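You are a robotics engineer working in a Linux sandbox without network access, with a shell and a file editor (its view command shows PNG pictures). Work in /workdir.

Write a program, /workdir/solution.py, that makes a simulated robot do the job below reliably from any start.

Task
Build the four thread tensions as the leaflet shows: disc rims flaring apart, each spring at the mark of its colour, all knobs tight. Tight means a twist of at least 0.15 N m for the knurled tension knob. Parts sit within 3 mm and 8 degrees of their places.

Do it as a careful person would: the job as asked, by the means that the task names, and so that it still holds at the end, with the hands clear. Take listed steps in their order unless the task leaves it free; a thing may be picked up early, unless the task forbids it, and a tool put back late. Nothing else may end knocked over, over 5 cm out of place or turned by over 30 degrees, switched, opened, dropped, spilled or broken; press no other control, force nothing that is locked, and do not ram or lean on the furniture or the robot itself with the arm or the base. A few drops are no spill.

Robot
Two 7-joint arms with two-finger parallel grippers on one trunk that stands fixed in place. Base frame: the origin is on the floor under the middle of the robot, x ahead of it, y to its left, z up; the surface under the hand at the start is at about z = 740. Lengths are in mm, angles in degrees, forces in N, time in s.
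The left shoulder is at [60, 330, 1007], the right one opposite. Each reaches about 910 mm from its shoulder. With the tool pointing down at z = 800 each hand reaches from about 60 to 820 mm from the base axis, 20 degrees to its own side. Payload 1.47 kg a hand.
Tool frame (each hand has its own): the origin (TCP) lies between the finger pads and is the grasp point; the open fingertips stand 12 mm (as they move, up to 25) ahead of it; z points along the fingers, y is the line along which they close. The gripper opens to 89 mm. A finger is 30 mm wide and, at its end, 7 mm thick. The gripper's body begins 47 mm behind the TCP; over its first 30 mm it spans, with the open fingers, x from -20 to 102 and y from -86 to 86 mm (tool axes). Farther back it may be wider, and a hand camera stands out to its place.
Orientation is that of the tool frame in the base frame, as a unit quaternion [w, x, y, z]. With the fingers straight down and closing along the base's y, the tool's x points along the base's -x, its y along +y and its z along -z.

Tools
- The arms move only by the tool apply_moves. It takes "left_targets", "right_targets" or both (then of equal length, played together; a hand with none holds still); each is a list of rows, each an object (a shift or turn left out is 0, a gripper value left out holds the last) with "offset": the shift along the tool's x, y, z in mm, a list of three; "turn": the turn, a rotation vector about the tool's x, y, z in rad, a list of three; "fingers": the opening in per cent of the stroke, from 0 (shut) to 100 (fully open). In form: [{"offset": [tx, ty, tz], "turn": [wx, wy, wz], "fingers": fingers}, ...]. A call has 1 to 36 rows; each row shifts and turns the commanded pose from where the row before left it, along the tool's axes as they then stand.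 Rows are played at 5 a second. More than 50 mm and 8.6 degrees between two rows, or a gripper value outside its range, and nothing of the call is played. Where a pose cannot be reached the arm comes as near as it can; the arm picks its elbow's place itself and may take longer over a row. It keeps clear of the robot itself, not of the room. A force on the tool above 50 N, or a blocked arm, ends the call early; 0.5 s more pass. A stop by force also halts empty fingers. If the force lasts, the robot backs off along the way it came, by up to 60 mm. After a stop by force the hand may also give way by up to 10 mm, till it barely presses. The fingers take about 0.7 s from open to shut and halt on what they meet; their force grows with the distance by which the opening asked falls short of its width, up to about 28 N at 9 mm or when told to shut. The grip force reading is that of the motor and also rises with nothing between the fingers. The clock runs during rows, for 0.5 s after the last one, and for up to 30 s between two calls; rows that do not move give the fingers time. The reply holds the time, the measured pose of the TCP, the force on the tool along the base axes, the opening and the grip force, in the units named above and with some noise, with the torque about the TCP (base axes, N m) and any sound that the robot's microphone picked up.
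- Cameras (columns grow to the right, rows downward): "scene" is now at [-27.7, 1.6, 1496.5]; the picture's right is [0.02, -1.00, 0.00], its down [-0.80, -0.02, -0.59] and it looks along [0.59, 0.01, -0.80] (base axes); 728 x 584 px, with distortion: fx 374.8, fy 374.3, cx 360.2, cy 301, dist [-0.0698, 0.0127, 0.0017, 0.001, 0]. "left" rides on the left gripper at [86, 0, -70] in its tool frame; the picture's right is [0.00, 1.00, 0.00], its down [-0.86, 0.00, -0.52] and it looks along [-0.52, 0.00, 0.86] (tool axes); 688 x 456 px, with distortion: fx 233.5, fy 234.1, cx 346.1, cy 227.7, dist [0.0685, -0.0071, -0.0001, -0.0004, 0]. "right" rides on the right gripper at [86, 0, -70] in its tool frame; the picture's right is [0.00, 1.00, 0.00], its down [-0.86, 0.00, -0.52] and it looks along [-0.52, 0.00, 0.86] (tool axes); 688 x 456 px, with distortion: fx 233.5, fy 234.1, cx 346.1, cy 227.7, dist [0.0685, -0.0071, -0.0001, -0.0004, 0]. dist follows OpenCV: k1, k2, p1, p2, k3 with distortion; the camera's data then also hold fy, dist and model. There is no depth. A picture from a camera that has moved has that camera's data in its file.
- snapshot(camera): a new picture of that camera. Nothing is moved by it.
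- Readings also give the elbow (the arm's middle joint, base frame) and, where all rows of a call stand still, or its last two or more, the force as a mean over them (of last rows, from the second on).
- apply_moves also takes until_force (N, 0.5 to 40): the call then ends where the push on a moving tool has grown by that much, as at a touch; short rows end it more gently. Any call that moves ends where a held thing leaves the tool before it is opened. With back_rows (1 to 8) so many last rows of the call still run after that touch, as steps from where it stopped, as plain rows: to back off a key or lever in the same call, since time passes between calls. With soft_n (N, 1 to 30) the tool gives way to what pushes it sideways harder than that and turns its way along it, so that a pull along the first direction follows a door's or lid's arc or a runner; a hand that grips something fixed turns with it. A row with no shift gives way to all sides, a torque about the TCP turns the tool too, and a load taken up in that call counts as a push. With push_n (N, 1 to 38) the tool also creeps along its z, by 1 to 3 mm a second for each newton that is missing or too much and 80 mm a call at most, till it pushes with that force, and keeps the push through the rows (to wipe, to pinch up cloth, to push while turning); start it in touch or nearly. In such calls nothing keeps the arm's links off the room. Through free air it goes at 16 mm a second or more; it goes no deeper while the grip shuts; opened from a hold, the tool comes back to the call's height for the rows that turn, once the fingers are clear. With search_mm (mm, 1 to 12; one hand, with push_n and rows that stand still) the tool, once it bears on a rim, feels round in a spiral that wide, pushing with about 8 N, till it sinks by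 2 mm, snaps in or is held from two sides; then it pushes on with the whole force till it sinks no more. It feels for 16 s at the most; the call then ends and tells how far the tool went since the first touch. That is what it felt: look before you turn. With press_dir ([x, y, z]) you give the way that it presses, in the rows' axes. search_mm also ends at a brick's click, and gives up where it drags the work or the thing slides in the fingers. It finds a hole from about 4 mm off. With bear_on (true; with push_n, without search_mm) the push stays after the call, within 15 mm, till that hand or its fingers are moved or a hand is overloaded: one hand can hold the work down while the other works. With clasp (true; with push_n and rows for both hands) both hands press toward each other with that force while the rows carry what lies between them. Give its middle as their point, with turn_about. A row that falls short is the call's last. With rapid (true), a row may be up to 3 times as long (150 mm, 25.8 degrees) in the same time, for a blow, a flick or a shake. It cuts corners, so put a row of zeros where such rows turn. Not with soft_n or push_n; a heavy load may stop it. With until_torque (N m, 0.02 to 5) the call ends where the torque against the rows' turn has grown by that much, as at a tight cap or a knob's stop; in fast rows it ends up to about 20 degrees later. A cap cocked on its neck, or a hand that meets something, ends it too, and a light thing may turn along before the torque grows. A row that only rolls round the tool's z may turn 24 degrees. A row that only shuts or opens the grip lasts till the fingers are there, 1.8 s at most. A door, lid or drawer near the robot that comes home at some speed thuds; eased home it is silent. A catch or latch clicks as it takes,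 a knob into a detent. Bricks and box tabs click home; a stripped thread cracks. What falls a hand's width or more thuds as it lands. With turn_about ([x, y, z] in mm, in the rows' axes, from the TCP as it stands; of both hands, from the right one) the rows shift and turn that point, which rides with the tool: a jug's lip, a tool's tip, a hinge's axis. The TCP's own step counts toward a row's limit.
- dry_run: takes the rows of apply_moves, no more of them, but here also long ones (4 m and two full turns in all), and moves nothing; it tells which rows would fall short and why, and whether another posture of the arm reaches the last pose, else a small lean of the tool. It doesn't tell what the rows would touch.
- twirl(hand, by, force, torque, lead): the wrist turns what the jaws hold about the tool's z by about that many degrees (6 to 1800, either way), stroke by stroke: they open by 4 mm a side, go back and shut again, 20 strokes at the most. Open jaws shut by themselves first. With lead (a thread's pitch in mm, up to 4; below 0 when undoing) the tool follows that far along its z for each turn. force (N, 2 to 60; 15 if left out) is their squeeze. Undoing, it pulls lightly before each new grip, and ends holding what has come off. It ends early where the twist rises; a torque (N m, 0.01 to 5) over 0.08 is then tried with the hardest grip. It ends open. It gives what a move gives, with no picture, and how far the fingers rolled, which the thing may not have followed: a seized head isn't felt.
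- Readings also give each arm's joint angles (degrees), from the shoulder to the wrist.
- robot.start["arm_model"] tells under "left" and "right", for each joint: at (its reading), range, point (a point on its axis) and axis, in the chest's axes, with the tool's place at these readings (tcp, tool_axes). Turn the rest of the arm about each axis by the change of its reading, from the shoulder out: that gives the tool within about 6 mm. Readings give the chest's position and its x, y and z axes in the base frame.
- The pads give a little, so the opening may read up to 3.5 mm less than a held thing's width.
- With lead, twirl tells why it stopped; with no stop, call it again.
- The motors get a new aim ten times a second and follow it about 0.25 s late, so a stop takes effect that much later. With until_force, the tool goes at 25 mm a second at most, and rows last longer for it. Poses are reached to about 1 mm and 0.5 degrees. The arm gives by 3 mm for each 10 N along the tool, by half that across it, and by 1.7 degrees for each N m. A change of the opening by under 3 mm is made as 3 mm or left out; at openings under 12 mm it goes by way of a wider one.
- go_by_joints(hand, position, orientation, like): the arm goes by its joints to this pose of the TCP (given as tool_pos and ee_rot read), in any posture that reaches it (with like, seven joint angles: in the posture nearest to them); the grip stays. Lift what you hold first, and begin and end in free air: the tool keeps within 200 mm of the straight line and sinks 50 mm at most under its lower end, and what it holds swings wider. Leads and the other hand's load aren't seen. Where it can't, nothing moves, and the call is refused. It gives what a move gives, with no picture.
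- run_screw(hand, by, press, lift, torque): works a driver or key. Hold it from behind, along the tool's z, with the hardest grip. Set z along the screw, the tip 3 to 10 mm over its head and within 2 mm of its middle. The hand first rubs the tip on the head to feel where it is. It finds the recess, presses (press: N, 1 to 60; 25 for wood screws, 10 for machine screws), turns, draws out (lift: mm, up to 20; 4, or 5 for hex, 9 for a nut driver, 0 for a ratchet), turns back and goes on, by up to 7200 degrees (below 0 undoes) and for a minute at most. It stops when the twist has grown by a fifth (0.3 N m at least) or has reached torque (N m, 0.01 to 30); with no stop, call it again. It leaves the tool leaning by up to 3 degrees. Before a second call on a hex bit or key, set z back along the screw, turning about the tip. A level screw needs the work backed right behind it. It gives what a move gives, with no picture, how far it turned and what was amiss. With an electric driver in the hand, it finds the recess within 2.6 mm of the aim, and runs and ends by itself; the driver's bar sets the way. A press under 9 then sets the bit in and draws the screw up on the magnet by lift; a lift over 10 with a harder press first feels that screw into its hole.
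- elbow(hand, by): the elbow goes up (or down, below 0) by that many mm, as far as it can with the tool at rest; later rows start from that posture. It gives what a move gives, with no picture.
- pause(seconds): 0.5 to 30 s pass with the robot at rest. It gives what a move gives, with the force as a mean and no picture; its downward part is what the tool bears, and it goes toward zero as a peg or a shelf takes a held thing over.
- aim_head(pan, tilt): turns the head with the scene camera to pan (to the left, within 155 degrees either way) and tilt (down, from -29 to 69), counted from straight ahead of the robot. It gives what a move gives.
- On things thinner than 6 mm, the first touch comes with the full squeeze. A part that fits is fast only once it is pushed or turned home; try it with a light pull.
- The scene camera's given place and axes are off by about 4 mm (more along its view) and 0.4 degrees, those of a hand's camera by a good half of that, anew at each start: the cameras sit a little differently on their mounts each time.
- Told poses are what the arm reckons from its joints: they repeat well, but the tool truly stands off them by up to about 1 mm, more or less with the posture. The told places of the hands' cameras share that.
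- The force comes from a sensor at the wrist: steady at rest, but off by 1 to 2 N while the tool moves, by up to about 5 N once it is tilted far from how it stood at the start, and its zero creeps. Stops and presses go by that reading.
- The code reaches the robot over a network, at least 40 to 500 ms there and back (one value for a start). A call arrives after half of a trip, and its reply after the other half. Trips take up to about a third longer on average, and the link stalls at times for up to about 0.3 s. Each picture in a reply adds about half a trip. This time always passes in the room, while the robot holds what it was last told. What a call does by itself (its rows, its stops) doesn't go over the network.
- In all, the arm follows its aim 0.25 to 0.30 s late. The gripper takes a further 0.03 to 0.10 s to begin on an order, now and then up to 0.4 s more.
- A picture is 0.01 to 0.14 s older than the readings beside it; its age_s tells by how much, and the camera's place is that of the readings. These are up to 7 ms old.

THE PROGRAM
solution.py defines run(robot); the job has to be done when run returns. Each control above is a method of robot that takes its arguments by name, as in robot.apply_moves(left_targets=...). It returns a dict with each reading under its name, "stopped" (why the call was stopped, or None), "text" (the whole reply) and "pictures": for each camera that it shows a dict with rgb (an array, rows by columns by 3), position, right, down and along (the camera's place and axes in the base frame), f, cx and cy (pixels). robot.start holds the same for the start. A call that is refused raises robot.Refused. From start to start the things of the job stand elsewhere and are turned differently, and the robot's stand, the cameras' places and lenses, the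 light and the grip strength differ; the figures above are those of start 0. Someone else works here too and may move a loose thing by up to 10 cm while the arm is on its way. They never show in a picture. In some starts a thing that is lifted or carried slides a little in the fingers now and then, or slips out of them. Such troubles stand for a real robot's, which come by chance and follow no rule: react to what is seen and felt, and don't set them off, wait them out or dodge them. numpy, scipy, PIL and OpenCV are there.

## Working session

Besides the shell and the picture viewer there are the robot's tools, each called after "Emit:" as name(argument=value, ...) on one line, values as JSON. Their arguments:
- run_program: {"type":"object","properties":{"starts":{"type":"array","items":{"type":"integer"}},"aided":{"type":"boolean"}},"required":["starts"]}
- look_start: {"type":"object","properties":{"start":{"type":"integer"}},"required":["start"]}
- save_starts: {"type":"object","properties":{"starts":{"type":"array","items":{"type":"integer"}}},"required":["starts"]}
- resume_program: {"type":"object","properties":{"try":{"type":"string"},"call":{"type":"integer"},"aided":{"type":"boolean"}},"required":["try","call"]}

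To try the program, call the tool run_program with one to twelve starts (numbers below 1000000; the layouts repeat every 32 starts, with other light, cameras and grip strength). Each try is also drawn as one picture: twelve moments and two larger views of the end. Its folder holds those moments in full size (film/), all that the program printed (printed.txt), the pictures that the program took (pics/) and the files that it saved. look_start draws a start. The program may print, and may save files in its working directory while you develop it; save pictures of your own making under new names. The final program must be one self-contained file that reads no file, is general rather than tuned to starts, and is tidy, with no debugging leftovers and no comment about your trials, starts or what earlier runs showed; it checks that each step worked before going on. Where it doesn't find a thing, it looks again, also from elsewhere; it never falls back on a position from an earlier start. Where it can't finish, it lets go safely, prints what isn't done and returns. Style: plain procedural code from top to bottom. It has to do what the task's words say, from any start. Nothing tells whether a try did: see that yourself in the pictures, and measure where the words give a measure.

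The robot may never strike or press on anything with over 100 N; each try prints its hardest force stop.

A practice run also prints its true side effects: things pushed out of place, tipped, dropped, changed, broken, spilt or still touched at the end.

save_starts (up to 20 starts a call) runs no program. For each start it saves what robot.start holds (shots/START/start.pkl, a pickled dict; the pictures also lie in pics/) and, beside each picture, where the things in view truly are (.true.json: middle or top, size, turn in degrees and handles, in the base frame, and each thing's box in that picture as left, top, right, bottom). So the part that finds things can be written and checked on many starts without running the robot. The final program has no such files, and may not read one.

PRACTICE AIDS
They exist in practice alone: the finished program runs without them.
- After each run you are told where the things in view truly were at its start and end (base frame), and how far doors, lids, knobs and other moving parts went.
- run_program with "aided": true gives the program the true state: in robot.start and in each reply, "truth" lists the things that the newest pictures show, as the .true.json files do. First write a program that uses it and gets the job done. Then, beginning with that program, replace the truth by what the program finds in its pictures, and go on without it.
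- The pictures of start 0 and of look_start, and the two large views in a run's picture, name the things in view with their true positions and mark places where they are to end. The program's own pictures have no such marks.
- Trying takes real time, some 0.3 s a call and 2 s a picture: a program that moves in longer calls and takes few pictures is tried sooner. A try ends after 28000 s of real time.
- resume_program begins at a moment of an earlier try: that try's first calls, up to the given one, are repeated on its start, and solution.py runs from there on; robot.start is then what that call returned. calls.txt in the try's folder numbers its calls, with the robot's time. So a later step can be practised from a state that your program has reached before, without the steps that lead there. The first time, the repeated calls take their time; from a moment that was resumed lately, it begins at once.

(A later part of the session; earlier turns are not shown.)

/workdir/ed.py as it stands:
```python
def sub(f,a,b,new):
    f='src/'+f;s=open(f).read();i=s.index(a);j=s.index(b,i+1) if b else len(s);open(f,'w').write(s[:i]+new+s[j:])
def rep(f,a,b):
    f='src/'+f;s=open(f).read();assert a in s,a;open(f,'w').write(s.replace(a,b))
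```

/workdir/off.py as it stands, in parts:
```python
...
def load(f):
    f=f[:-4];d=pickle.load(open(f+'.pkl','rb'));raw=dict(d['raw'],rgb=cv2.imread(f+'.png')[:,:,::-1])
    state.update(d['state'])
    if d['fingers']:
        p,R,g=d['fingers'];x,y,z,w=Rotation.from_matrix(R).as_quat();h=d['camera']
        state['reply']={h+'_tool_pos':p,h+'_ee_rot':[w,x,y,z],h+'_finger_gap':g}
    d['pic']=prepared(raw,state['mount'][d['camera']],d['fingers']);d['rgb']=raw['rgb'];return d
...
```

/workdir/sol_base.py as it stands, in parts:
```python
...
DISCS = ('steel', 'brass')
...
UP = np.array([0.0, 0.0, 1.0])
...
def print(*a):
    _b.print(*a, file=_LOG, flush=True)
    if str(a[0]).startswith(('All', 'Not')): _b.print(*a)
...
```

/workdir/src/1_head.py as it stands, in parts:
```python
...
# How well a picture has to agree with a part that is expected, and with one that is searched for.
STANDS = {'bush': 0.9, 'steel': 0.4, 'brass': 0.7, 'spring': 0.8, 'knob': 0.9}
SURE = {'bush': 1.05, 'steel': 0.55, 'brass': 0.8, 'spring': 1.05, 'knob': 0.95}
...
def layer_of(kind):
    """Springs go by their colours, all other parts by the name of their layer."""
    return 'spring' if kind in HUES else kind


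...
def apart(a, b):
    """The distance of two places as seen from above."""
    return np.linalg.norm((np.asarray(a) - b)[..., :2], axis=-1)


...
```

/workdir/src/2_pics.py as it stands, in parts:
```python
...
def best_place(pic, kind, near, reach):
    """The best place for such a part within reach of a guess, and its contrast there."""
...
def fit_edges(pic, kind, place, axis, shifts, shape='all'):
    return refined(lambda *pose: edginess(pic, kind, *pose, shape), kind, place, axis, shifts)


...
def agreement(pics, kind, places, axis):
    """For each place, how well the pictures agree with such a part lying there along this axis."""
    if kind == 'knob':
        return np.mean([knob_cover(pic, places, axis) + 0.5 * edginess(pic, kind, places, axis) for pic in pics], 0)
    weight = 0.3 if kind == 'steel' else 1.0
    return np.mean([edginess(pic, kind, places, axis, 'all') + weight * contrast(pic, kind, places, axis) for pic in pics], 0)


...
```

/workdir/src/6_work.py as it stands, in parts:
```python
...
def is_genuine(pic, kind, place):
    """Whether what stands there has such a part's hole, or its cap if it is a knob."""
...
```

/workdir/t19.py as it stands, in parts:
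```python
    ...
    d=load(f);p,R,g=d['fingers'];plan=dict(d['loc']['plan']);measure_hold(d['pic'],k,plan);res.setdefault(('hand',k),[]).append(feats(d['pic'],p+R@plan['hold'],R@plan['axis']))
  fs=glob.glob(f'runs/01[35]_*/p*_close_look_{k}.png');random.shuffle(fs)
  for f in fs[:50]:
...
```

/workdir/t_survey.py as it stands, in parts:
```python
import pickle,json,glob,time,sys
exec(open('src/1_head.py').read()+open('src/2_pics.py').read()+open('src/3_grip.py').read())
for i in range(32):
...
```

```bash
cd /workdir && cat > t22.py <<'E'
exec(open('off.py').read())
import collections
R=collections.defaultdict(list)
for f in sorted(glob.glob('runs/01[35]_*/*close_look*.png')):
    d=load(f);part=d['loc']['part'];pic=d['pic'];k=part['kind']
    p,s=best_place(pic,k,part['place'],9);p=fit_edges(pic,k,p,UP,np.eye(3)[:2])[0]
    a=agreement([pic],k,p,UP);g=is_genuine(pic,k,p)
    T=[t for t in d['truth'] if 'centre' in t and (k if k in DISCS else layer_of(k)) in t['name']]
    e=min([apart(p,np.array(t['centre'])) for t in T],default=99)
    R[layer_of(k)].append((round(float(a),2),round(float(s),2),int(g),round(float(e)),f[5:-4].replace('_close_look','')))
for k,v in R.items():
    v.sort();print(k,len(v),'median',v[len(v)//2][0])
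    for x in v[:9]: print('   ',*x)
    print('  bad:',[x for x in v[9:] if (x[3]>4 and k!='knob') or not x[2]][:6])
E
python3 t22.py
```

```text
bush 110 median 1.35
    -0.05 0.0 0 57 015_start16/p042_bush
    -0.03 0.0 0 75 015_start22/p040_bush
    -0.02 0.0 0 76 013_start2/p044_bush
    0.12 0.01 0 320 015_start15/p044_bush
    0.14 0.03 0 291 015_start15/p051_bush
    0.3 0.26 1 354 013_start7/p051_bush
    0.3 0.28 1 352 013_start7/p053_bush
    0.34 0.26 1 354 013_start7/p059_bush
    0.36 0.27 1 353 013_start7/p057_bush
  bad: [(0.37, 0.29, 1, 114, '015_start24/p046_bush'), (0.4, 0.33, 1, 375, '013_start7/p055_bush'), (0.66, 0.36, 1, 359, '015_start15/p045_bush')]
steel 90 median 0.83
    0.63 0.8 1 1 015_start22/p022_steel
    0.64 0.84 1 1 015_start24/p022_steel
    0.68 0.81 1 0 015_start22/p050_steel
    0.7 0.8 1 1 013_start13/p030_steel
    0.7 0.8 1 1 015_start14/p052_steel
    0.71 0.78 1 1 015_start14/p058_steel
    0.71 0.79 1 1 013_start12/p022_steel
    0.71 0.79 1 1 015_start14/p055_steel
    0.71 0.83 1 1 015_start22/p047_steel
  bad: []
brass 94 median 1.48
    0.97 0.53 1 2 015_start24/p026_brass
    0.97 0.57 1 0 015_start14/p061_brass
    0.99 0.54 1 1 015_start24/p027_brass
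    1.02 0.56 1 1 015_start14/p067_brass
    1.02 0.6 1 1 015_start14/p064_brass
    1.14 0.54 1 1 013_start13/p075_brass
    1.14 0.62 1 1 013_start12/p025_brass
    1.16 0.69 1 2 015_start21/p061_brass
    1.19 0.74 1 1 013_start7/p078_brass
  bad: []
spring 124 median 1.47
    0.01 0.0 0 26 015_start15/p075_red
    0.08 0.0 0 67 013_start5/p028_yellow
    0.59 0.43 0 65 015_start24/p032_yellow
    0.62 0.44 0 107 015_start14/p034_yellow
    0.62 0.46 0 72 013_start8/p040_yellow
    0.63 0.44 0 116 013_start7/p029_yellow
    0.64 0.44 0 50 013_start7/p031_yellow
    0.65 0.42 0 66 013_start7/p030_yellow
    0.65 0.46 0 49 015_start24/p033_yellow
  bad: [(0.66, 0.45, 0, 97, '015_start21/p029_yellow'), (0.67, 0.43, 0, 76, '013_start8/p039_yellow'), (0.67, 0.44, 0, 129, '015_start14/p035_yellow'), (0.67, 0.45, 0, 89, '015_start17/p028_yellow'), (0.68, 0.45, 0, 82, '015_start17/p029_yellow'), (0.68, 0.45, 0, 128, '015_start21/p028_yellow')]
knob 129 median 1.48
    -1.92 0.01 0 99 013_start11/p079_knob
    -1.77 0.01 0 99 015_start17/p084_knob
    -0.96 0.03 0 99 015_start25/p083_knob
    1.13 0.85 1 99 015_start24/p037_knob
    1.24 0.95 1 226 015_start14/p087_knob
    1.25 0.95 1 99 015_start14/p039_knob
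    1.27 0.92 1 99 015_start14/p040_knob
    1.28 0.95 1 99 015_start21/p085_knob
    1.3 0.95 1 99 013_start12/p031_knob
  bad: []
```

```bash
cd /workdir && sed -i 's/^    for x in v\[:9\].*/    print(" true",[x[:2] for x in v if x[3]<=3][:8]); print(" false",[x[:3] for x in v if x[3]>3 and k!="knob"][-5:])/; /bad:/d' t22.py && python3 t22.py; python3 - <<'E'
exec(open('/workdir/ed.py').read())
rep('1_head.py',"STANDS = {'bush': 0.9, 'steel': 0.4,","STANDS = {'bush': 0.85, 'steel': 0.5,")
E
```

```text
bush 110 median 1.35
 true [(0.93, 0.44), (1.0, 0.58), (1.06, 0.6), (1.07, 0.6), (1.1, 0.65), (1.12, 0.62), (1.14, 0.64), (1.14, 0.68)]
 false [(0.34, 0.26, 1), (0.36, 0.27, 1), (0.37, 0.29, 1), (0.4, 0.33, 1), (0.66, 0.36, 1)]
steel 90 median 0.83
 true [(0.63, 0.8), (0.64, 0.84), (0.68, 0.81), (0.7, 0.8), (0.7, 0.8), (0.71, 0.78), (0.71, 0.79), (0.71, 0.79)]
 false []
brass 94 median 1.48
 true [(0.97, 0.53), (0.97, 0.57), (0.99, 0.54), (1.02, 0.56), (1.02, 0.6), (1.14, 0.54), (1.14, 0.62), (1.16, 0.69)]
 false []
spring 124 median 1.47
 true [(1.05, 0.61), (1.11, 0.7), (1.3, 0.92), (1.32, 0.84), (1.32, 0.88), (1.34, 0.88), (1.35, 0.93), (1.36, 0.83)]
 false [(0.73, 0.45, 0), (0.73, 0.46, 0), (0.73, 0.47, 0), (0.76, 0.52, 0), (0.84, 0.52, 0)]
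knob 129 median 1.48
 true [(1.4, 0.94), (1.43, 0.99), (1.44, 0.98), (1.57, 1.0)]
 false []
```

Emit:
run_program(starts=[26,27,28], aided=true)

```text
start 26: the program ran to its end; ended at 1458 s after 622 calls; force stops 0; side effects: none; picture: runs/018_start26/film.png
truly, at the start (base frame, mm): spacer bush middle [436.0, -17.0, 748.0], turned -13.0 degrees; steel tension disc middle [663.0, -34.0, 778.0], turned -88.0 degrees; brass tension disc middle [727.0, -32.0, 778.0], turned -88.0 degrees; tension spring middle [615.0, 36.0, 752.0], turned -53.0 degrees; spacer bush middle [442.0, 156.0, 748.0], turned 47.0 degrees; steel tension disc middle [665.0, -98.0, 778.0], turned -88.0 degrees; brass tension disc middle [729.0, -96.0, 778.0], turned -88.0 degrees; tension spring middle [620.0, 126.0, 752.0], turned -22.0 degrees; spacer bush middle [412.0, -122.0, 748.0], turned -82.0 degrees; steel tension disc middle [668.0, -162.0, 778.0], turned -88.0 degrees; brass tension disc middle [732.0, -160.0, 778.0], turned -88.0 degrees; tension spring middle [584.0, 194.0, 752.0], turned -66.0 degrees; spacer bush middle [763.0, 168.0, 748.0], turned -87.0 degrees; steel tension disc middle [670.0, -226.0, 778.0], turned -88.0 degrees; brass tension disc middle [734.0, -224.0, 778.0], turned -88.0 degrees; tension spring middle [402.0, 42.0, 752.0], turned -60.0 degrees
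truly, at the end (base frame, mm): spacer bush middle [517.0, -29.0, 766.0], turned -30.0 degrees; steel tension disc middle [707.0, 85.0, 742.0], turned -160.0 degrees; brass tension disc middle [540.0, -12.0, 780.0], turned -109.0 degrees; tension spring middle [540.0, -13.0, 794.0], turned -21.0 degrees; spacer bush middle [442.0, 156.0, 748.0], turned 47.0 degrees; steel tension disc middle [540.0, -12.0, 776.0], turned -91.0 degrees; brass tension disc middle [729.0, -96.0, 778.0], turned -88.0 degrees; tension spring middle [620.0, 126.0, 752.0], turned -22.0 degrees; spacer bush middle [540.0, -12.0, 766.0], turned -79.0 degrees; steel tension disc middle [668.0, -162.0, 778.0], turned -88.0 degrees; brass tension disc middle [732.0, -160.0, 778.0], turned -88.0 degrees; tension spring middle [584.0, 194.0, 752.0], turned -66.0 degrees; spacer bush middle [763.0, 168.0, 748.0], turned -87.0 degrees; steel tension disc middle [670.0, -226.0, 778.0], turned -88.0 degrees; brass tension disc middle [734.0, -224.0, 778.0], turned -88.0 degrees; tension spring middle [402.0, 42.0, 752.0], turned -60.0 degrees
The bush is not in the fingers; looking for it.
The steel is not in the fingers; looking for it.
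The brass is not in the fingers; looking for it.
The spring is not in the fingers; looking for it.
The knob is not in the fingers; looking for it.
GYM bush157 steel139 brass140 spring350 knob575

start 27: the program ran to its end; ended at 1987 s after 729 calls; force stops 0; side effects: none; picture: runs/018_start27/film.png
truly, at the start (base frame, mm): spacer bush middle [759.0, 203.0, 748.0], turned -68.0 degrees; steel tension disc middle [714.0, 73.0, 778.0], turned -90.0 degrees; brass tension disc middle [778.0, 73.0, 778.0], turned -90.0 degrees; tension spring middle [697.0, 251.0, 752.0], turned -71.0 degrees; spacer bush middle [724.0, 304.0, 748.0], turned -91.0 degrees; steel tension disc middle [713.0, 9.0, 778.0], turned -90.0 degrees; brass tension disc middle [777.0, 9.0, 778.0], turned -90.0 degrees; tension spring middle [750.0, 156.0, 752.0], turned -151.0 degrees; spacer bush middle [396.0, 277.0, 748.0], turned 116.0 degrees; steel tension disc middle [713.0, -55.0, 778.0], turned -90.0 degrees; brass tension disc middle [777.0, -55.0, 778.0], turned -90.0 degrees; tension spring middle [828.0, 305.0, 752.0], turned -25.0 degrees; spacer bush middle [702.0, 189.0, 748.0], turned 105.0 degrees; steel tension disc middle [712.0, -119.0, 778.0], turned -90.0 degrees; brass tension disc middle [776.0, -119.0, 778.0], turned -90.0 degrees; tension spring middle [596.0, 200.0, 752.0], turned 93.0 degrees
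truly, at the end (base frame, mm): spacer bush middle [759.0, 203.0, 748.0], turned -68.0 degrees; steel tension disc middle [590.0, 88.0, 776.0], turned -169.0 degrees; brass tension disc middle [590.0, 88.0, 780.0], turned -78.0 degrees; tension spring middle [590.0, 87.0, 794.0], turned -179.0 degrees; steel tension disc middle [713.0, 9.0, 778.0], turned -90.0 degrees; brass tension disc middle [777.0, 9.0, 778.0], turned -90.0 degrees; tension spring middle [750.0, 156.0, 752.0], turned -151.0 degrees; spacer bush middle [396.0, 277.0, 748.0], turned 116.0 degrees; steel tension disc middle [713.0, -55.0, 778.0], turned -90.0 degrees; brass tension disc middle [777.0, -55.0, 778.0], turned -90.0 degrees; tension spring middle [828.0, 305.0, 752.0], turned -25.0 degrees; spacer bush middle [702.0, 189.0, 748.0], turned 105.0 degrees; steel tension disc middle [712.0, -119.0, 778.0], turned -90.0 degrees; brass tension disc middle [776.0, -119.0, 778.0], turned -90.0 degrees; tension spring middle [596.0, 200.0, 752.0], turned 93.0 degrees; knurled tension knob middle [590.0, 88.0, 816.0], turned 65.0 degrees
The bush is not in the fingers; looking for it.
The steel is not in the fingers; looking for it.
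The steel is not in the fingers; looking for it.
The brass is not in the fingers; looking for it.
The brass is not in the fingers; looking for it.
The spring is not in the fingers; looking for it.
The knob is not in the fingers; looking for it.
GYM bush147 steel375 brass452 spring271 knob618

start 28: the program ran to its end; ended at 1917 s after 831 calls; force stops 0; side effects: none; picture: runs/018_start28/film.png
truly, at the start (base frame, mm): spacer bush middle [375.0, 194.0, 748.0], turned -180.0 degrees; steel tension disc middle [659.0, 133.0, 778.0], turned -86.0 degrees; brass tension disc middle [723.0, 137.0, 778.0], turned -86.0 degrees; tension spring middle [725.0, 261.0, 752.0], turned -3.0 degrees; spacer bush middle [626.0, 202.0, 748.0], turned 25.0 degrees; steel tension disc middle [663.0, 69.0, 778.0], turned -86.0 degrees; brass tension disc middle [727.0, 73.0, 778.0], turned -86.0 degrees; tension spring middle [568.0, 243.0, 752.0], turned -119.0 degrees; spacer bush middle [390.0, 31.0, 748.0], turned -88.0 degrees; steel tension disc middle [668.0, 5.0, 778.0], turned -86.0 degrees; brass tension disc middle [731.0, 9.0, 778.0], turned -86.0 degrees; tension spring middle [702.0, 341.0, 752.0], turned -50.0 degrees; spacer bush middle [343.0, 50.0, 748.0], turned -30.0 degrees; steel tension disc middle [672.0, -59.0, 778.0], turned -86.0 degrees; brass tension disc middle [736.0, -54.0, 778.0], turned -86.0 degrees; tension spring middle [506.0, 257.0, 752.0], turned -56.0 degrees
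truly, at the end (base frame, mm): spacer bush middle [375.0, 194.0, 748.0], turned -180.0 degrees; steel tension disc middle [659.0, 132.0, 778.0], turned -88.0 degrees; brass tension disc middle [723.0, 137.0, 778.0], turned -86.0 degrees; tension spring middle [541.0, 139.0, 794.0], turned -163.0 degrees; steel tension disc middle [663.0, 69.0, 778.0], turned -86.0 degrees; brass tension disc middle [727.0, 73.0, 778.0], turned -86.0 degrees; tension spring middle [568.0, 243.0, 752.0], turned -119.0 degrees; spacer bush middle [390.0, 31.0, 748.0], turned -88.0 degrees; steel tension disc middle [540.0, 139.0, 776.0], turned 140.0 degrees; brass tension disc middle [731.0, 9.0, 778.0], turned -86.0 degrees; tension spring middle [702.0, 341.0, 752.0], turned -50.0 degrees; spacer bush middle [343.0, 50.0, 748.0], turned -30.0 degrees; steel tension disc middle [672.0, -59.0, 778.0], turned -86.0 degrees; brass tension disc middle [540.0, 138.0, 780.0], turned -117.0 degrees; tension spring middle [506.0, 257.0, 752.0], turned -56.0 degrees; knurled tension knob middle [540.0, 138.0, 816.0], turned 4.0 degrees
The bush is not in the fingers; looking for it.
The steel is not in the fingers; looking for it.
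The brass is not in the fingers; looking for it.
The spring is not in the fingers; looking for it.
The knob is not in the fingers; looking for it.
GYM bush249 steel224 brass166 spring450 knob734
```

```bash
cd /workdir; tail -n +4 runs/018_start26/log.txt | cut -c1-210
```

```text
[91] == choose bush 0 ([435.5, -15.5, 740.0], 'lean', 0, 'left', 'tilt', 24, 'cost', 1.3, 'w', 20.0, 'yaws', [-43.0, -35.0], '')
  close p019_close_look_bush True [473.6, -82.4, 740.0] ('err', [0.6, 0.6], 'tilt', 0)
  close p020_close_look_bush True [473.2, -82.6, 740.0] ('err', [0.2, 0.4], 'tilt', 0)
  take 20.1 [-8.7, 0.4, 31.1] [71.0, 18.0, -23.0, 115.0, -20.0, 34.0, 65.0]
    SOUND ['heard: thud']
  DROP [516.7, -39.3, 908.9]
The bush is not in the fingers; looking for it.
  seated p021_is_seated_bush False ([522.0, -23.0, 766.0], 0)
  [154] strays p024 [534.0, -21.0, 909.0] 160 [522.0, -22.0, 766.0] 0 1.16 T[0.0, 0.6, -0.4] 0 | [465.0, 104.0, 788.0] 90 0.37 | [485.0, -72.0, 829.0] 90 0.22
  [180] strays p027 [522.0, -22.0, 758.0] 30 [522.0, -23.0, 765.0] 0 1.23 T[0.3, 0.5, -0.5] 0 | [529.0, -44.0, 823.0] 90 0.33
[180] == choose bush 0 ([522.3, -22.5, 758.0], 'lean', 0, 'left', 'tilt', 44, 'cost', 6.1, 'w', 20.0, 'yaws', [23.0, -35.0], '')
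  close p028_close_look_bush False [522.3, -22.5, 758.0] ('err', [0.3, 0.5], 'tilt', 0)
[202] == choose bush 0 ([411.0, -120.5, 740.0], 'lean', 0, 'left', 'tilt', 24, 'cost', 1.3, 'w', 20.0, 'yaws', [-52.0, -35.0], '')
  close p029_close_look_bush True [412.4, -120.8, 740.0] ('err', [0.4, 1.2], 'tilt', 0)
  take 19.5 [-8.5, -0.3, 30.8] [72.0, 12.0, -20.0, 126.0, 10.0, 19.0, -7.0]
  hold p030_thread_on_bush [-8.7, -0.4, 30.7] lean 0.3 ('err', [0.7, 0.2, 0.3], 'tilt', 0) False
  thread True [540.9, -12.3, 805.0] [0.2, 0.7, 0.6]
    stop apply_moves 4 stopped in row 4 (left hand): the force on the tool changed  [537.2, -9.4, 829.0] [-0.3, 0.8, 0.4]
  seated p031_is_seated_bush True ([540.0, -12.0, 766.0], 0)
[248] == choose steel 0 ([663.5, -33.5, 776.0], 'lean', 0, 'left', 'tilt', 24, 'cost', 2.3, 'w', 34.0, 'yaws', [-31.0, -35.0], '')
  close p032_close_look_steel True [663.1, -33.9, 776.0] ('err', [0.1, 0.1], 'tilt', 0)
  take 33.2 [-0.5, -0.2, 15.5] [30.0, 34.0, 1.0, 92.0, -0.0, 30.0, -0.0]
  DROP [542.2, -5.1, 884.9]
The steel is not in the fingers; looking for it.
  seated p032_close_look_steel False None
  [292] strays p035 [491.0, 4.0, 885.0] 160 
[292] == choose steel 0 ([666.5, -97.0, 776.0], 'lean', 0, 'left', 'tilt', 24, 'cost', 2.3, 'w', 34.0, 'yaws', [-35.0, -35.0], '')
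  close p036_close_look_steel True [665.8, -97.6, 776.0] ('err', [0.8, 0.4], 'tilt', 0)
  take 33.5 [-0.7, 0.0, 15.6] [35.0, 41.0, 1.0, 80.0, -1.0, 35.0, 1.0]
  hold p037_thread_on_steel [-1.4, -0.3, 15.2] lean 0.2 ('err', [-0.2, 0.5, -0.3], 'tilt', 1) 0.00800000037997961
    stop apply_moves 2.5 stopped in row 10 (left hand): the force on the tool changed [536.5, -9.1, 830.9] [-0.7, 0.8, 0.3]
    stop apply_moves 2.5 stopped in row 4 (left hand): the force on the tool changed  [536.4, -9.0, 830.8] [-0.6, 0.7, 0.7]
  hold p038_thread_on_steel [-1.4, -0.5, 15.3] lean 0.0 ('err', [0.1, 0.7, -0.8], 'tilt', 1) 0.007000000216066837
    stop apply_moves 2.5 stopped in row 9 (left hand): the force on the tool changed  [536.4, -9.7, 831.1] [-0.5, 0.9, 0.9]
    stop apply_moves 2.5 stopped in row 4 (left hand): the force on the tool changed  [536.4, -9.7, 831.1] [-0.6, 0.9, 0.7]
  hold p039_thread_on_steel [-1.1, -0.5, 15.4] lean 0.1 ('err', [-0.0, 0.6, -0.4], 'tilt', 1) 0.007000000216066837
    stop apply_moves 2.5 stopped in row 11 (left hand): the force on the tool changed [537.3, -10.1, 831.8] [-0.2, 0.7, 1.4]
    stop apply_moves 2.5 stopped in row 4 (left hand): the force on the tool changed  [537.4, -10.2, 831.8] [-0.3, 0.5, 1.1]
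  hold p040_thread_on_steel [-1.4, -0.4, 15.2] lean 0.3 ('err', [0.2, 1.5, -0.3], 'tilt', 1) 0.006000000052154064
  thread True [539.2, -10.7, 806.3] [-0.3, 0.3, 0.4]
    stop apply_moves 4 stopped in row 8 (left hand): the force on the tool changed  [535.6, -8.9, 799.6] [-0.3, 0.4, 1.2]
  seated p041_is_seated_steel True ([540.0, -12.0, 776.0], 0)
[387] == choose brass 0 ([726.0, -31.0, 776.0], 'lean', 0, 'left', 'tilt', 24, 'cost', 2.7, 'w', 34.0, 'yaws', [-28.0, -5.0], '')
  close p042_close_look_brass True [727.1, -31.9, 776.0] ('err', [0.1, 0.1], 'tilt', 0)
  take 33.2 [-0.9, 0.6, 15.7] [27.0, 45.0, 2.0, 73.0, -3.0, 38.0, 1.0]
  DROP [646.9, -13.6, 897.6]
The brass is not in the fingers; looking for it.
  seated p043_is_seated_brass False None
  [435] strays p046 [559.0, -6.0, 898.0] 160 [607.0, 27.0, 742.0] 1 1.43 T[-0.7, 0.4, -0.2] 0
  [468] strays p049 [607.0, 27.0, 740.0] 30 [608.0, 27.0, 742.0] 3 1.38 T[0.2, -0.0, 0.4] 0
[468] == choose brass 0 ([608.2, 27.0, 740.0], 'lean', 0, 'right', 'tilt', 0, 'cost', 29.0, 'w', 34.0, 'yaws', [18.0], 'RESCUE')
  take 33.5 [0.1, -0.3, 23.8] [32.0, 41.0, 1.0, 72.0, -1.0, 68.0, 16.0]
  hold p050_right_disc_brass [0.5, 0.4, 23.8] lean 0.3 ('err', [0.7, 1.1, 0.8], 'tilt', 0) 0.11400000005960464
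  hold p051_thread_on_brass [0.4, -0.1, 23.8] lean 0.3 ('err', [1.3, 0.4, 1.3], 'tilt', 0) 0.1379999965429306
  thread True [540.1, -11.1, 804.7] [0.5, 0.0, 0.0]
    stop apply_moves 4 stopped in row 6 (right hand): the force on the tool changed [540.2, -11.5, 814.4] [1.6, 0.6, -0.8]
  seated p052_is_seated_brass True ([540.0, -12.0, 780.0], 0)
[528] == choose yellow 0 ([615.0, 37.5, 740.0], 'lean', 0, 'right', 'tilt', 24, 'cost', 0.2, 'w', 15.0, 'yaws', [34.0, 19.0], '')
  close p053_close_look_yellow True [633.4, 52.0, 740.0] ('err', [-0.6, 1.0], 'tilt', 0)
  close p054_close_look_yellow True [633.7, 52.2, 740.0] ('err', [-0.3, 1.2], 'tilt', 0)
  take 14.9 [-8.8, -0.2, 31.2] [33.0, 31.0, 1.0, 97.0, -1.0, 28.0, 0.0]
    SOUND ['heard: thud']
  DROP [606.5, 26.7, 878.5]
The spring is not in the fingers; looking for it.
  seated p054_close_look_yellow False None
  [580] strays p057 [588.0, 15.0, 879.0] 160 [613.0, -62.0, 749.0] 92 1.27 T[0.0, -0.2, 0.7] 90 | [601.0, 176.0, 811.0] 0 0.29 | [716.0, -90.0, 791.0] 45 0.00
  [619] strays p060 [610.0, -51.0, 749.0] 30 [613.0, -62.0, 747.0] 90 1.42 T[-0.4, 0.1, -0.6] 90 | [640.0, -46.0, 803.0] 90 0.00
[619] == choose yellow 0 ([609.1, -50.4, 747.5], 'lean', 90, 'right', 'tilt', -12, 'cost', 55.5, 'w', 24.0, 'yaws', [17.0], 'RESCUE')
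  take 23.9 [5.4, -11.9, 20.7] [24.0, 44.0, 2.0, 64.0, 1.0, 84.0, 8.0]
    stop apply_moves 2 stopped in row 9 (right hand): the force on the tool changed [356.8, -23.9, 768.1] [-0.1, -0.7, 0.3]
    stop apply_moves 2 stopped in row 3 (right hand): the force on the tool changed [356.9, -23.6, 768.1] [0.0, -0.3, 0.6]
  set_down [356.9, -23.6, 768.1] tilt 0 lean 90.0
  seated p060_views_of_right False None
  [685] strays p063 [357.0, -24.0, 860.0] 160 [359.0, -22.0, 748.0] 92 1.37 T[-0.3, -0.1, -0.4] 90 | [484.0, -4.0, 826.0] 0 0.33 | [378.0, -0.0, 807.0] 0 0.14
  [712] strays p066 [367.0, -30.0, 748.0] 30 [359.0, -22.0, 748.0] 92 1.41 T[-0.5, -0.2, -0.5] 90 | [367.0, -38.0, 748.0] 90 0.26 | [381.0, -4.0, 803.0] 0 0.15
[712] == choose yellow 0 ([367.1, -30.6, 748.1], 'lean', 92, 'left', 'tilt', -24, 'cost', 32.3, 'w', 15.0, 'yaws', [-44.0], 'RESCUE')
  take 14.9 [17.2, -0.7, 16.0] [46.0, 23.0, 3.0, 98.0, 1.0, 83.0, 5.0]
    stop apply_moves 2 stopped in row 11 (left hand): the force on the tool changed [420.1, -19.0, 766.6] [-0.9, -0.1, 0.0]
    stop apply_moves 2 stopped in row 3 (left hand): the force on the tool changed  [420.2, -19.0, 766.6] [-0.9, 0.1, 0.1]
  set_down [420.2, -19.0, 766.6] tilt 56 lean 171.8
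  seated p066_views_of_right False None
  [793] strays p069 [421.0, -18.0, 860.0] 160 [420.0, -43.0, 752.0] 0 1.53 T[-0.4, 0.1, -0.1] 180 | [535.0, -11.0, 785.0] 90 0.63 | [405.0, -21.0, 807.0] 90 0.15
  [819] strays p072 [420.0, -43.0, 740.0] 30 [420.0, -43.0, 752.0] 0 1.56 T[-0.2, 0.0, 0.1] 180 | [428.0, -56.0, 748.0] 90 0.05 | [405.0, -26.0, 810.0] 90 0.00
[819] == choose yellow 0 ([419.8, -43.0, 740.0], 'lean', 0, 'left', 'tilt', 24, 'cost', 0.2, 'w', 15.0, 'yaws', [-46.0, -20.0], '')
  close p073_close_look_yellow True [420.5, -42.4, 740.0] ('err', [0.5, 0.6], 'tilt', 180)
  take 14.9 [-8.5, -1.5, 31.3] [44.0, 2.0, 2.0, 138.0, 0.0, 16.0, -0.0]
  hold p074_thread_on_yellow [-8.5, -1.4, 31.3] lean 0.1 ('err', [0.8, 1.4, 0.2], 'tilt', 180) False
  thread True [540.1, -11.4, 805.4] [0.0, -0.2, 0.1]
  seated p075_is_seated_yellow True ([540.0, -13.0, 794.0], 180)
[878] == choose knob 0 ([437.5, -221.5, 740.0], 'lean', 0, 'left', 'tilt', 0, 'cost', 0.9, 'w', 27.4, 'yaws', [-56.0, -20.0], '')
  close p076_close_look_knob True [440.4, -221.5, 740.0] None
  take 27.3 [-0.5, -0.2, 31.1] [54.0, 45.0, 3.0, 64.0, -2.0, 71.0, 1.0]
  DROP [485.7, -129.4, 888.8]
The knob is not in the fingers; looking for it.
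  seated p076_close_look_knob False None
  [926] strays p079 [498.0, -103.0, 889.0] 160 [411.0, -184.0, 750.0] 180 1.53 | [518.0, -31.0, 771.0] 89 0.10 | [457.0, -242.0, 777.0] 0 0.10
  [972] strays p082 [411.0, -184.0, 760.0] 30 [411.0, -185.0, 750.0] 180 1.54
[972] == choose knob 0 ([411.4, -184.8, 760.0], 'lean', 180, 'right', 'tilt', -12, 'cost', 55.3, 'w', 27.4, 'yaws', [22.0], 'RESCUE')
  take 27.3 [-1.6, -0.7, 8.5] [24.0, -2.0, -1.0, 130.0, 0.0, 63.0, 0.0]
    stop apply_moves 2 stopped in row 11 (right hand): the force on the tool change [382.3, -35.0, 766.5] [0.0, -0.5, -0.4]
    stop apply_moves 2 stopped in row 3 (right hand): the force on the tool changed [382.3, -34.9, 766.5] [0.2, -0.7, -0.1]
  set_down [382.3, -34.9, 766.5] tilt 56 lean 111.9
  seated p082_views_of_right False None
  [1043] strays p085 [383.0, -35.0, 860.0] 160 [394.0, -32.0, 753.0] 90 1.06 | [254.0, 63.0, 805.0] 46 0.27 | [276.0, 42.0, 826.0] 45 0.18
  [1086] strays p088 [385.0, -28.0, 753.0] 30 [394.0, -32.0, 753.0] 90 1.07 | [366.0, -16.0, 827.0] 46 -0.78
[1086] == choose knob 0 ([384.6, -28.2, 753.6], 'lean', 90, 'left', 'tilt', -24, 'cost', 30.0, 'w', 27.4, 'yaws', [-21.0], 'RESCUE')
  take 27.3 [-10.5, -0.0, 21.3] [31.0, 29.0, 15.0, 91.0, 3.0, 83.0, 24.0]
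    SWING refused left [407.0, -56.0, 915.0] [-17.0, -53.0, -17.0] 297.0 [31.0, 28.0, 15.0, 88.0, 3.0, 87.0, 24.0]
    stop apply_moves 2 stopped in row 10 (left hand): the force on the tool changed [406.3, -56.3, 766.7] [0.1, -0.5, 0.2]
    stop apply_moves 2 stopped in row 3 (left hand): the force on the tool changed  [406.2, -56.3, 766.7] [0.1, -0.4, -0.1]
  set_down [406.2, -56.3, 766.7] tilt 56 lean 10.2
  seated p088_views_of_right False None
  [1174] strays p091 [407.0, -56.0, 860.0] 160 [414.0, -60.0, 750.0] 0 1.34 | [253.0, -37.0, 805.0] 137 0.21 | [516.0, -28.0, 771.0] 90 0.14
  [1217] strays p094 [414.0, -60.0, 740.0] 30 [414.0, -60.0, 750.0] 1 1.33 | [435.0, -36.0, 828.0] 39 -1.03
[1217] == choose knob 0 ([414.0, -60.4, 740.0], 'lean', 0, 'right', 'tilt', 0, 'cost', 0.2, 'w', 27.4, 'yaws', [37.0, 19.0], '')
  close p095_close_look_knob True [414.1, -60.1, 740.0] None
  take 27.6 [-0.4, 0.1, 31.2] [23.0, 1.0, 14.0, 129.0, -0.0, 50.0, 1.0]
  hold p096_thread_on_knob [-0.9, -0.5, 31.2] lean 0.5 None False
    stop apply_moves 2.5 stopped in row 12 (right hand): the force on the tool change [540.5, -11.5, 844.4] [0.0, 0.1, -0.1]
    stop apply_moves 2.5 stopped in row 4 (right hand): the force on the tool changed [540.5, -11.5, 844.4] [0.2, -0.2, -0.1]
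  thread True [539.3, -11.5, 812.8] [2.0, 1.0, 6.8]
    stop twirl None the twist at the wrist rose to the torque asked for [540.1, -11.3, 833.6] [-0.2, -0.2, -0.3]
    stop twirl None the twist at the wrist rose to the torque asked for [539.9, -11.5, 835.1] [-0.1, -0.2, -0.3]
  seated p097_is_seated_knob True None
GYM bush157 steel139 brass140 spring350 knob575
```

```bash
cd /workdir && cat > lg.sh <<'E'
#!/bin/bash
tail -n +4 runs/$1/log.txt | grep -v "stop apply_moves [24]\|stop twirl\|^The \|seated.*False None\|SOUND" | sed 's/ | \[[^|]*\] [0-9]* -\?0\.[0-3][0-9]//g; s/, /,/g; s/\.0,/,/g; s/\.0\]/]/g; s/'"'"'//g; s/stopped in row [0-9]* (\w* hand): the force on the tool change\?d\?//' | cut -c1-${2:-170}
E
chmod +x lg.sh; ./lg.sh 018_start27
```

```text
[117] == choose bush 0 ([726.5,306,740],lean,0,left,tilt,24,cost,1.5,w,20,yaws,[-2,-40],)
  close p019_close_look_bush True [723.9,304.3,740] (err,[-0.1,0.3],tilt,0)
  take 20.1 [-8.2,-0.1,30] [-3,26,5,104,-5,26,4]
  DROP [641.9,172.2,893.2]
  [170] strays p022 [618,132,893] 160 [645,170,747] 0 1.46 T[-0.1,-0.2,-0.8] 0
  [202] strays p025 [645,170,739] 30 [645,170,747] 0 1.46 T[-0.3,-0.1,-0.6] 0
[202] == choose bush 0 ([644.7,169.9,740],lean,0,left,tilt,24,cost,2,w,20,yaws,[-45,-40],)
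  close p026_close_look_bush True [644.8,170.3,740] (err,[-0.2,0.3],tilt,0)
  take 20.1 [-8.5,0,30.4] [-4,19,18,114,15,28,-46]
  hold p027_thread_on_bush [-8.6,-0.8,30.4] lean 0.9 (err,[-0.6,0.3,-0.7],tilt,1) False
  thread True [589.8,88.1,806] [0.3,0.3,0]
  seated p028_is_seated_bush True ([590,89,766],0)
[264] == choose steel 0 ([716,74.5,776],lean,0,left,tilt,24,cost,2.2,w,34,yaws,[-21,-25],)
  close p029_close_look_steel True [713.9,73.4,776] (err,[-0.1,0.4],tilt,0)
  take 33.7 [-0.5,-0.4,15.5] [12,34,11,93,-11,30,7]
  DROP [672,71.1,875.8]
  [319] strays p032 [661,72,875] 160 [639,53,746] 156 0.65 T[-0.5,0,-0.9] 155
  [361] strays p035 [639,53,748] 30 [639,53,746] 157 0.65 T[-0.4,0.2,-1.1] 155
[361] == choose steel 0 ([639.4,53.1,749],lean,157,left,tilt,0,cost,36.4,w,34,yaws,[-6],RESCUE)
  take 34.0 [-7.8,0.2,20.5] [24,40,2,73,-1,68,21]
  hold p036_right_disc_steel [-7.4,-0.7,20.7] lean 179.4 (err,[-0.2,0.3,0.4],tilt,177) 0.061000000685453415
    stop go_by_joints None stopped (left hand): the held thing left the tool; the comma [465.5,30.6,978] [-0.1,0,-0.2]
  [433] strays p039 [466,31,978] 160 [438,-97,742] 177 0.63 T[-0.6,0.6,0.3] 180
  [469] strays p042 [438,-97,744] 30 [439,-98,743] 180 0.86 T[0.3,-0.2,0.6] 180
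[469] == choose steel 0 ([439.3,-98.2,744],lean,180,left,tilt,0,cost,30.7,w,34,yaws,[-48],RESCUE)
  take 34.0 [-0.2,0,19.9] [46,23,3,99,-1,58,1]
  hold p043_right_disc_steel [-0.7,-0.6,19.9] lean 175.8 (err,[0.9,0.2,0.7],tilt,179) 0.1420000046491623
  hand_over right [-0.4,0,17.6] [0,0,-1] 33.7
  hold p044_right_disc_steel [-2,-0.8,17.6] lean 0.3 (err,[-0.5,-0.4,-0.7],tilt,4) 0.010999999940395355
  hold p045_thread_on_steel [-2.9,0.1,17.6] lean 4.3 (err,[-1.4,-1,-1.5],tilt,4) 0.003000000026077032
  hold p046_thread_on_steel [-2.2,0.1,17.6] lean 0.2 (err,[-0.8,-0.9,-0.8],tilt,5) 0.0010000000474974513
  hold p047_thread_on_steel [-2.7,0.1,17.6] lean 0.4 (err,[-1.7,-1,-1.1],tilt,5) 0.0010000000474974513
  hold p048_thread_on_steel [-2.4,0.1,17.6] lean 0.1 (err,[-1,-0.4,-0.6],tilt,5) 0.0
  thread True [588.2,87.2,805.4] [0.5,0.6,-0.2]
  seated p049_is_seated_steel True ([590,89,776],0)
[639] == choose brass 0 ([778.5,73,776],lean,0,left,tilt,34,cost,3.3,w,34,yaws,[-20,-10],)
  close p050_close_look_brass True [777.8,72.3,776] (err,[-0.2,-0.7],tilt,0)
  take 33.7 [-1.3,-0,15.2] [37,44,-21,84,32,22,-20]
  DROP [620.3,83.1,882.8]
  [704] strays p054 [608,84,883] 160 [647,85,745] 167 1.37 T[0.7,-0.2,-0.6] 167
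  [738] strays p057 [647,85,747] 30 [646,85,745] 167 1.38 T[0.4,-0.2,-0.7] 167
[738] == choose brass 0 ([646.8,84.8,747.8],lean,167,left,tilt,-12,cost,42.5,w,34,yaws,[-4],RESCUE)
    stop apply_moves None stopped in row 1 (left hand): the held thing left the tool;  [646.3,84.1,772.9] [-0.1,0,1.2]
  SHUT 24.8 34.0
  [794] strays p060 [646,84,860] 160 [647,88,745] 168 1.37 T[0.2,0.3,-0.9] 168
  [834] strays p063 [648,88,747] 30 [647,88,745] 169 1.36 T[0.2,0.4,-1.1] 168
[834] == choose brass 0 ([647.6,88.4,748],lean,169,left,tilt,24,cost,46.4,w,34,yaws,[-4],RESCUE)
  take 33.3 [-9.1,-0.2,19.1] [26,23,-3,108,-16,27,33]
  hold p064_right_disc_brass [-9.1,-0.2,19.1] lean 179.0 (err,[-6.5,-6.3,-0.3],tilt,178) 0.020999999716877937
    stop apply_moves None stopped in row 3 (left hand): the arm was blocked; the comma [466.2,3,927.1] [-18.8,-29.3,3.7]
    SWING refused left [456,23,970] [-74,-52,35] 244.0 [43,-2,-3,144,13,2,-12]
    off left [456.4,22.8,970.2] [29.7,43.4,-9.4] [1,0.4,7.3] stretch 244.0 [48,-4,-27,155,150,63,-78] [stops so far: 1]
  hand_over right [-0.3,0,19.7] [0,-0,-1] 32.7
    SWING refused right [460,0,915] [0,-0,40] 469.0 [-64,64,86,137,60,29,-138]
  hold p065_right_disc_brass [-3.1,-0.7,19.7] lean 0.2 (err,[-2,-0.8,-2.3],tilt,9) 0.10000000149011612
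  hold p066_thread_on_brass [-3.4,-0.7,19.7] lean 0.4 (err,[-1.8,-0.4,-2.6],tilt,8) 0.13199999928474426
  hold p067_thread_on_brass [-3.1,-0.5,19.7] lean 0.1 (err,[-2.1,-0.3,-1.6],tilt,8) 0.13600000739097595
  hold p068_thread_on_brass [-3.6,-0.6,19.7] lean 0.2 (err,[-1.9,-1.1,-2.7],tilt,8) 0.13199999928474426
  hold p069_thread_on_brass [-3.7,0.3,19.7] lean 0.3 (err,[-1.6,-1.7,-2.2],tilt,9) 0.1340000033378601
  hold p070_thread_on_brass [-3.9,0.2,19.7] lean 0.3 (err,[-2.4,-1.4,-1.9],tilt,9) 0.13600000739097595
  hold p071_thread_on_brass [-3.6,0.4,19.7] lean 0.2 (err,[-1.9,-1.9,-1.6],tilt,9) 0.13699999451637268
  hold p072_thread_on_brass [-3.7,0.2,19.7] lean 0.0 (err,[-2.3,-1.9,-1.9],tilt,9) 0.13899999856948853
  hold p073_thread_on_brass [-3.6,0,19.7] lean 0.0 (err,[-1.6,-1.5,-2],tilt,9) 0.14300000667572021
  thread True [588.1,86.6,804.8] [-1.1,0.6,-0.3]
  seated p074_is_seated_brass True ([590,88,780],0)
[1092] == choose yellow 0 ([698.5,253,740],lean,0,left,tilt,24,cost,0.1,w,15,yaws,[-7,-10],)
  close p075_close_look_yellow True [696.9,252,740] (err,[-0.1,1],tilt,0)
  take 14.9 [-8.1,0.7,32] [-10,24,18,109,-15,25,10]
  DROP [628.3,144,870.9]
  [1152] strays p078 [625,139,871] 160 [671,227,747] 92 1.38 T[0.1,0.2,-0.6] 90
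  [1184] strays p081 [666,216,748] 30 [671,228,747] 91 1.35 T[-0.1,0.6,-0.7] 90
[1184] == choose yellow 0 ([675.8,238.5,747.8],lean,91,left,tilt,-24,cost,36.8,w,15,yaws,[66],RESCUE)
  take 14.9 [17,0.2,16.2] [-12,44,21,71,8,76,67]
  set_down [437.9,41.4,766.5] tilt 56 lean 170.8
  [1268] strays p084 [438,41,860] 160 [441,16,752] 0 1.49 T[-0.3,-0.3,-0.3] 0 | [584,87,788] 90 0.68
  [1299] strays p087 [441,16,740] 30 [441,16,752] 0 1.55 T[-0.2,-0.2,-0.3] 0 T[10.8,-7,0.8] 0
[1299] == choose yellow 0 ([440.8,15.8,740],lean,0,left,tilt,24,cost,0.1,w,15,yaws,[-40,-10],)
  close p088_close_look_yellow True [440.7,16.3,740] (err,[-0.3,0.3],tilt,0)
  take 14.9 [-8.9,-0.4,31.2] [38,-2,1,143,1,15,-0]
  hold p089_thread_on_yellow [-8.8,-1.1,31.2] lean 0.4 (err,[-0.3,0.5,-0.9],tilt,1) False
  thread True [589.7,88.3,805.4] [0.1,0.4,0.2]
  seated p090_is_seated_yellow True ([590,87,794],0)
[1362] == choose knob 0 ([410,-68.5,740],lean,0,left,tilt,0,cost,0.1,w,27.4,yaws,[-49,-10],)
  close p091_close_look_knob True [412.6,-67.9,740] None
  take 27.7 [0.3,-0.3,30.8] [46,16,3,110,-1,54,0]
  DROP [464,-29.8,889.4]
  [1417] strays p094 [502,4,889] 160 [518,2,750] 180 1.51
  [1465] strays p097 [518,2,760] 30 [518,2,750] 180 1.51
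[1465] == choose knob 0 ([518,2.4,760],lean,180,left,tilt,48,cost,58.6,w,27.4,yaws,[-6],RESCUE)
  take 27.7 [-0.9,-0.2,11.9] [107,28,-75,131,-71,1,110]
    SWING refused left [413,8,915] [16,18,-42] 535.0 [110,20,-76,132,-70,8,104]
  set_down [413.3,8.5,769.5] tilt -24 lean 108.3
  [1551] strays p100 [412,8,860] 160 [406,14,753] 90 1.13 | [299,-69,834] 90 0.80 | [256,36,779] 90 0.63
  [1599] strays p103 [414,8,753] 30 [406,14,753] 90 1.13 | [426,-4,822] 43 -0.81
[1599] == choose knob 0 ([413.9,8,753.5],lean,90,left,tilt,48,cost,32.7,w,27.4,yaws,[-39],RESCUE)
  take 27.7 [4.7,-0.5,27.3] [30,-2,18,164,12,-30,-4]
    SWING refused left [408,12,915] [16,18,-42] 528.0 [30,-8,17,164,10,-24,-2]
  set_down [407.6,12.6,769.1] tilt -24 lean 18.0
  [1690] strays p106 [407,12,860] 160 [406,14,750] 1 1.25 | [298,-65,836] 90 0.82 | [252,33,778] 90 0.58
  [1738] strays p109 [406,14,740] 30 [406,14,750] 0 1.26 | [412,37,796] 33 -0.82
[1738] == choose knob 0 ([406.3,14.1,740],lean,0,left,tilt,0,cost,0.1,w,27.4,yaws,[-42,-10],)
  close p110_close_look_knob True [406.6,14.3,740] None
  take 27.1 [-0,-0,31.2] [28,5,14,124,-1,51,1]
  hold p111_thread_on_knob [0.4,-0.9,31.2] lean 0.6 None False
  thread True [591.3,88.7,812.8] [2.5,-4.8,7.5]
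  refit [-0.01,0.86,1.95,-0.17]
  seated p112_is_seated_knob True None
GYM bush147 steel375 brass452 spring271 knob618
```

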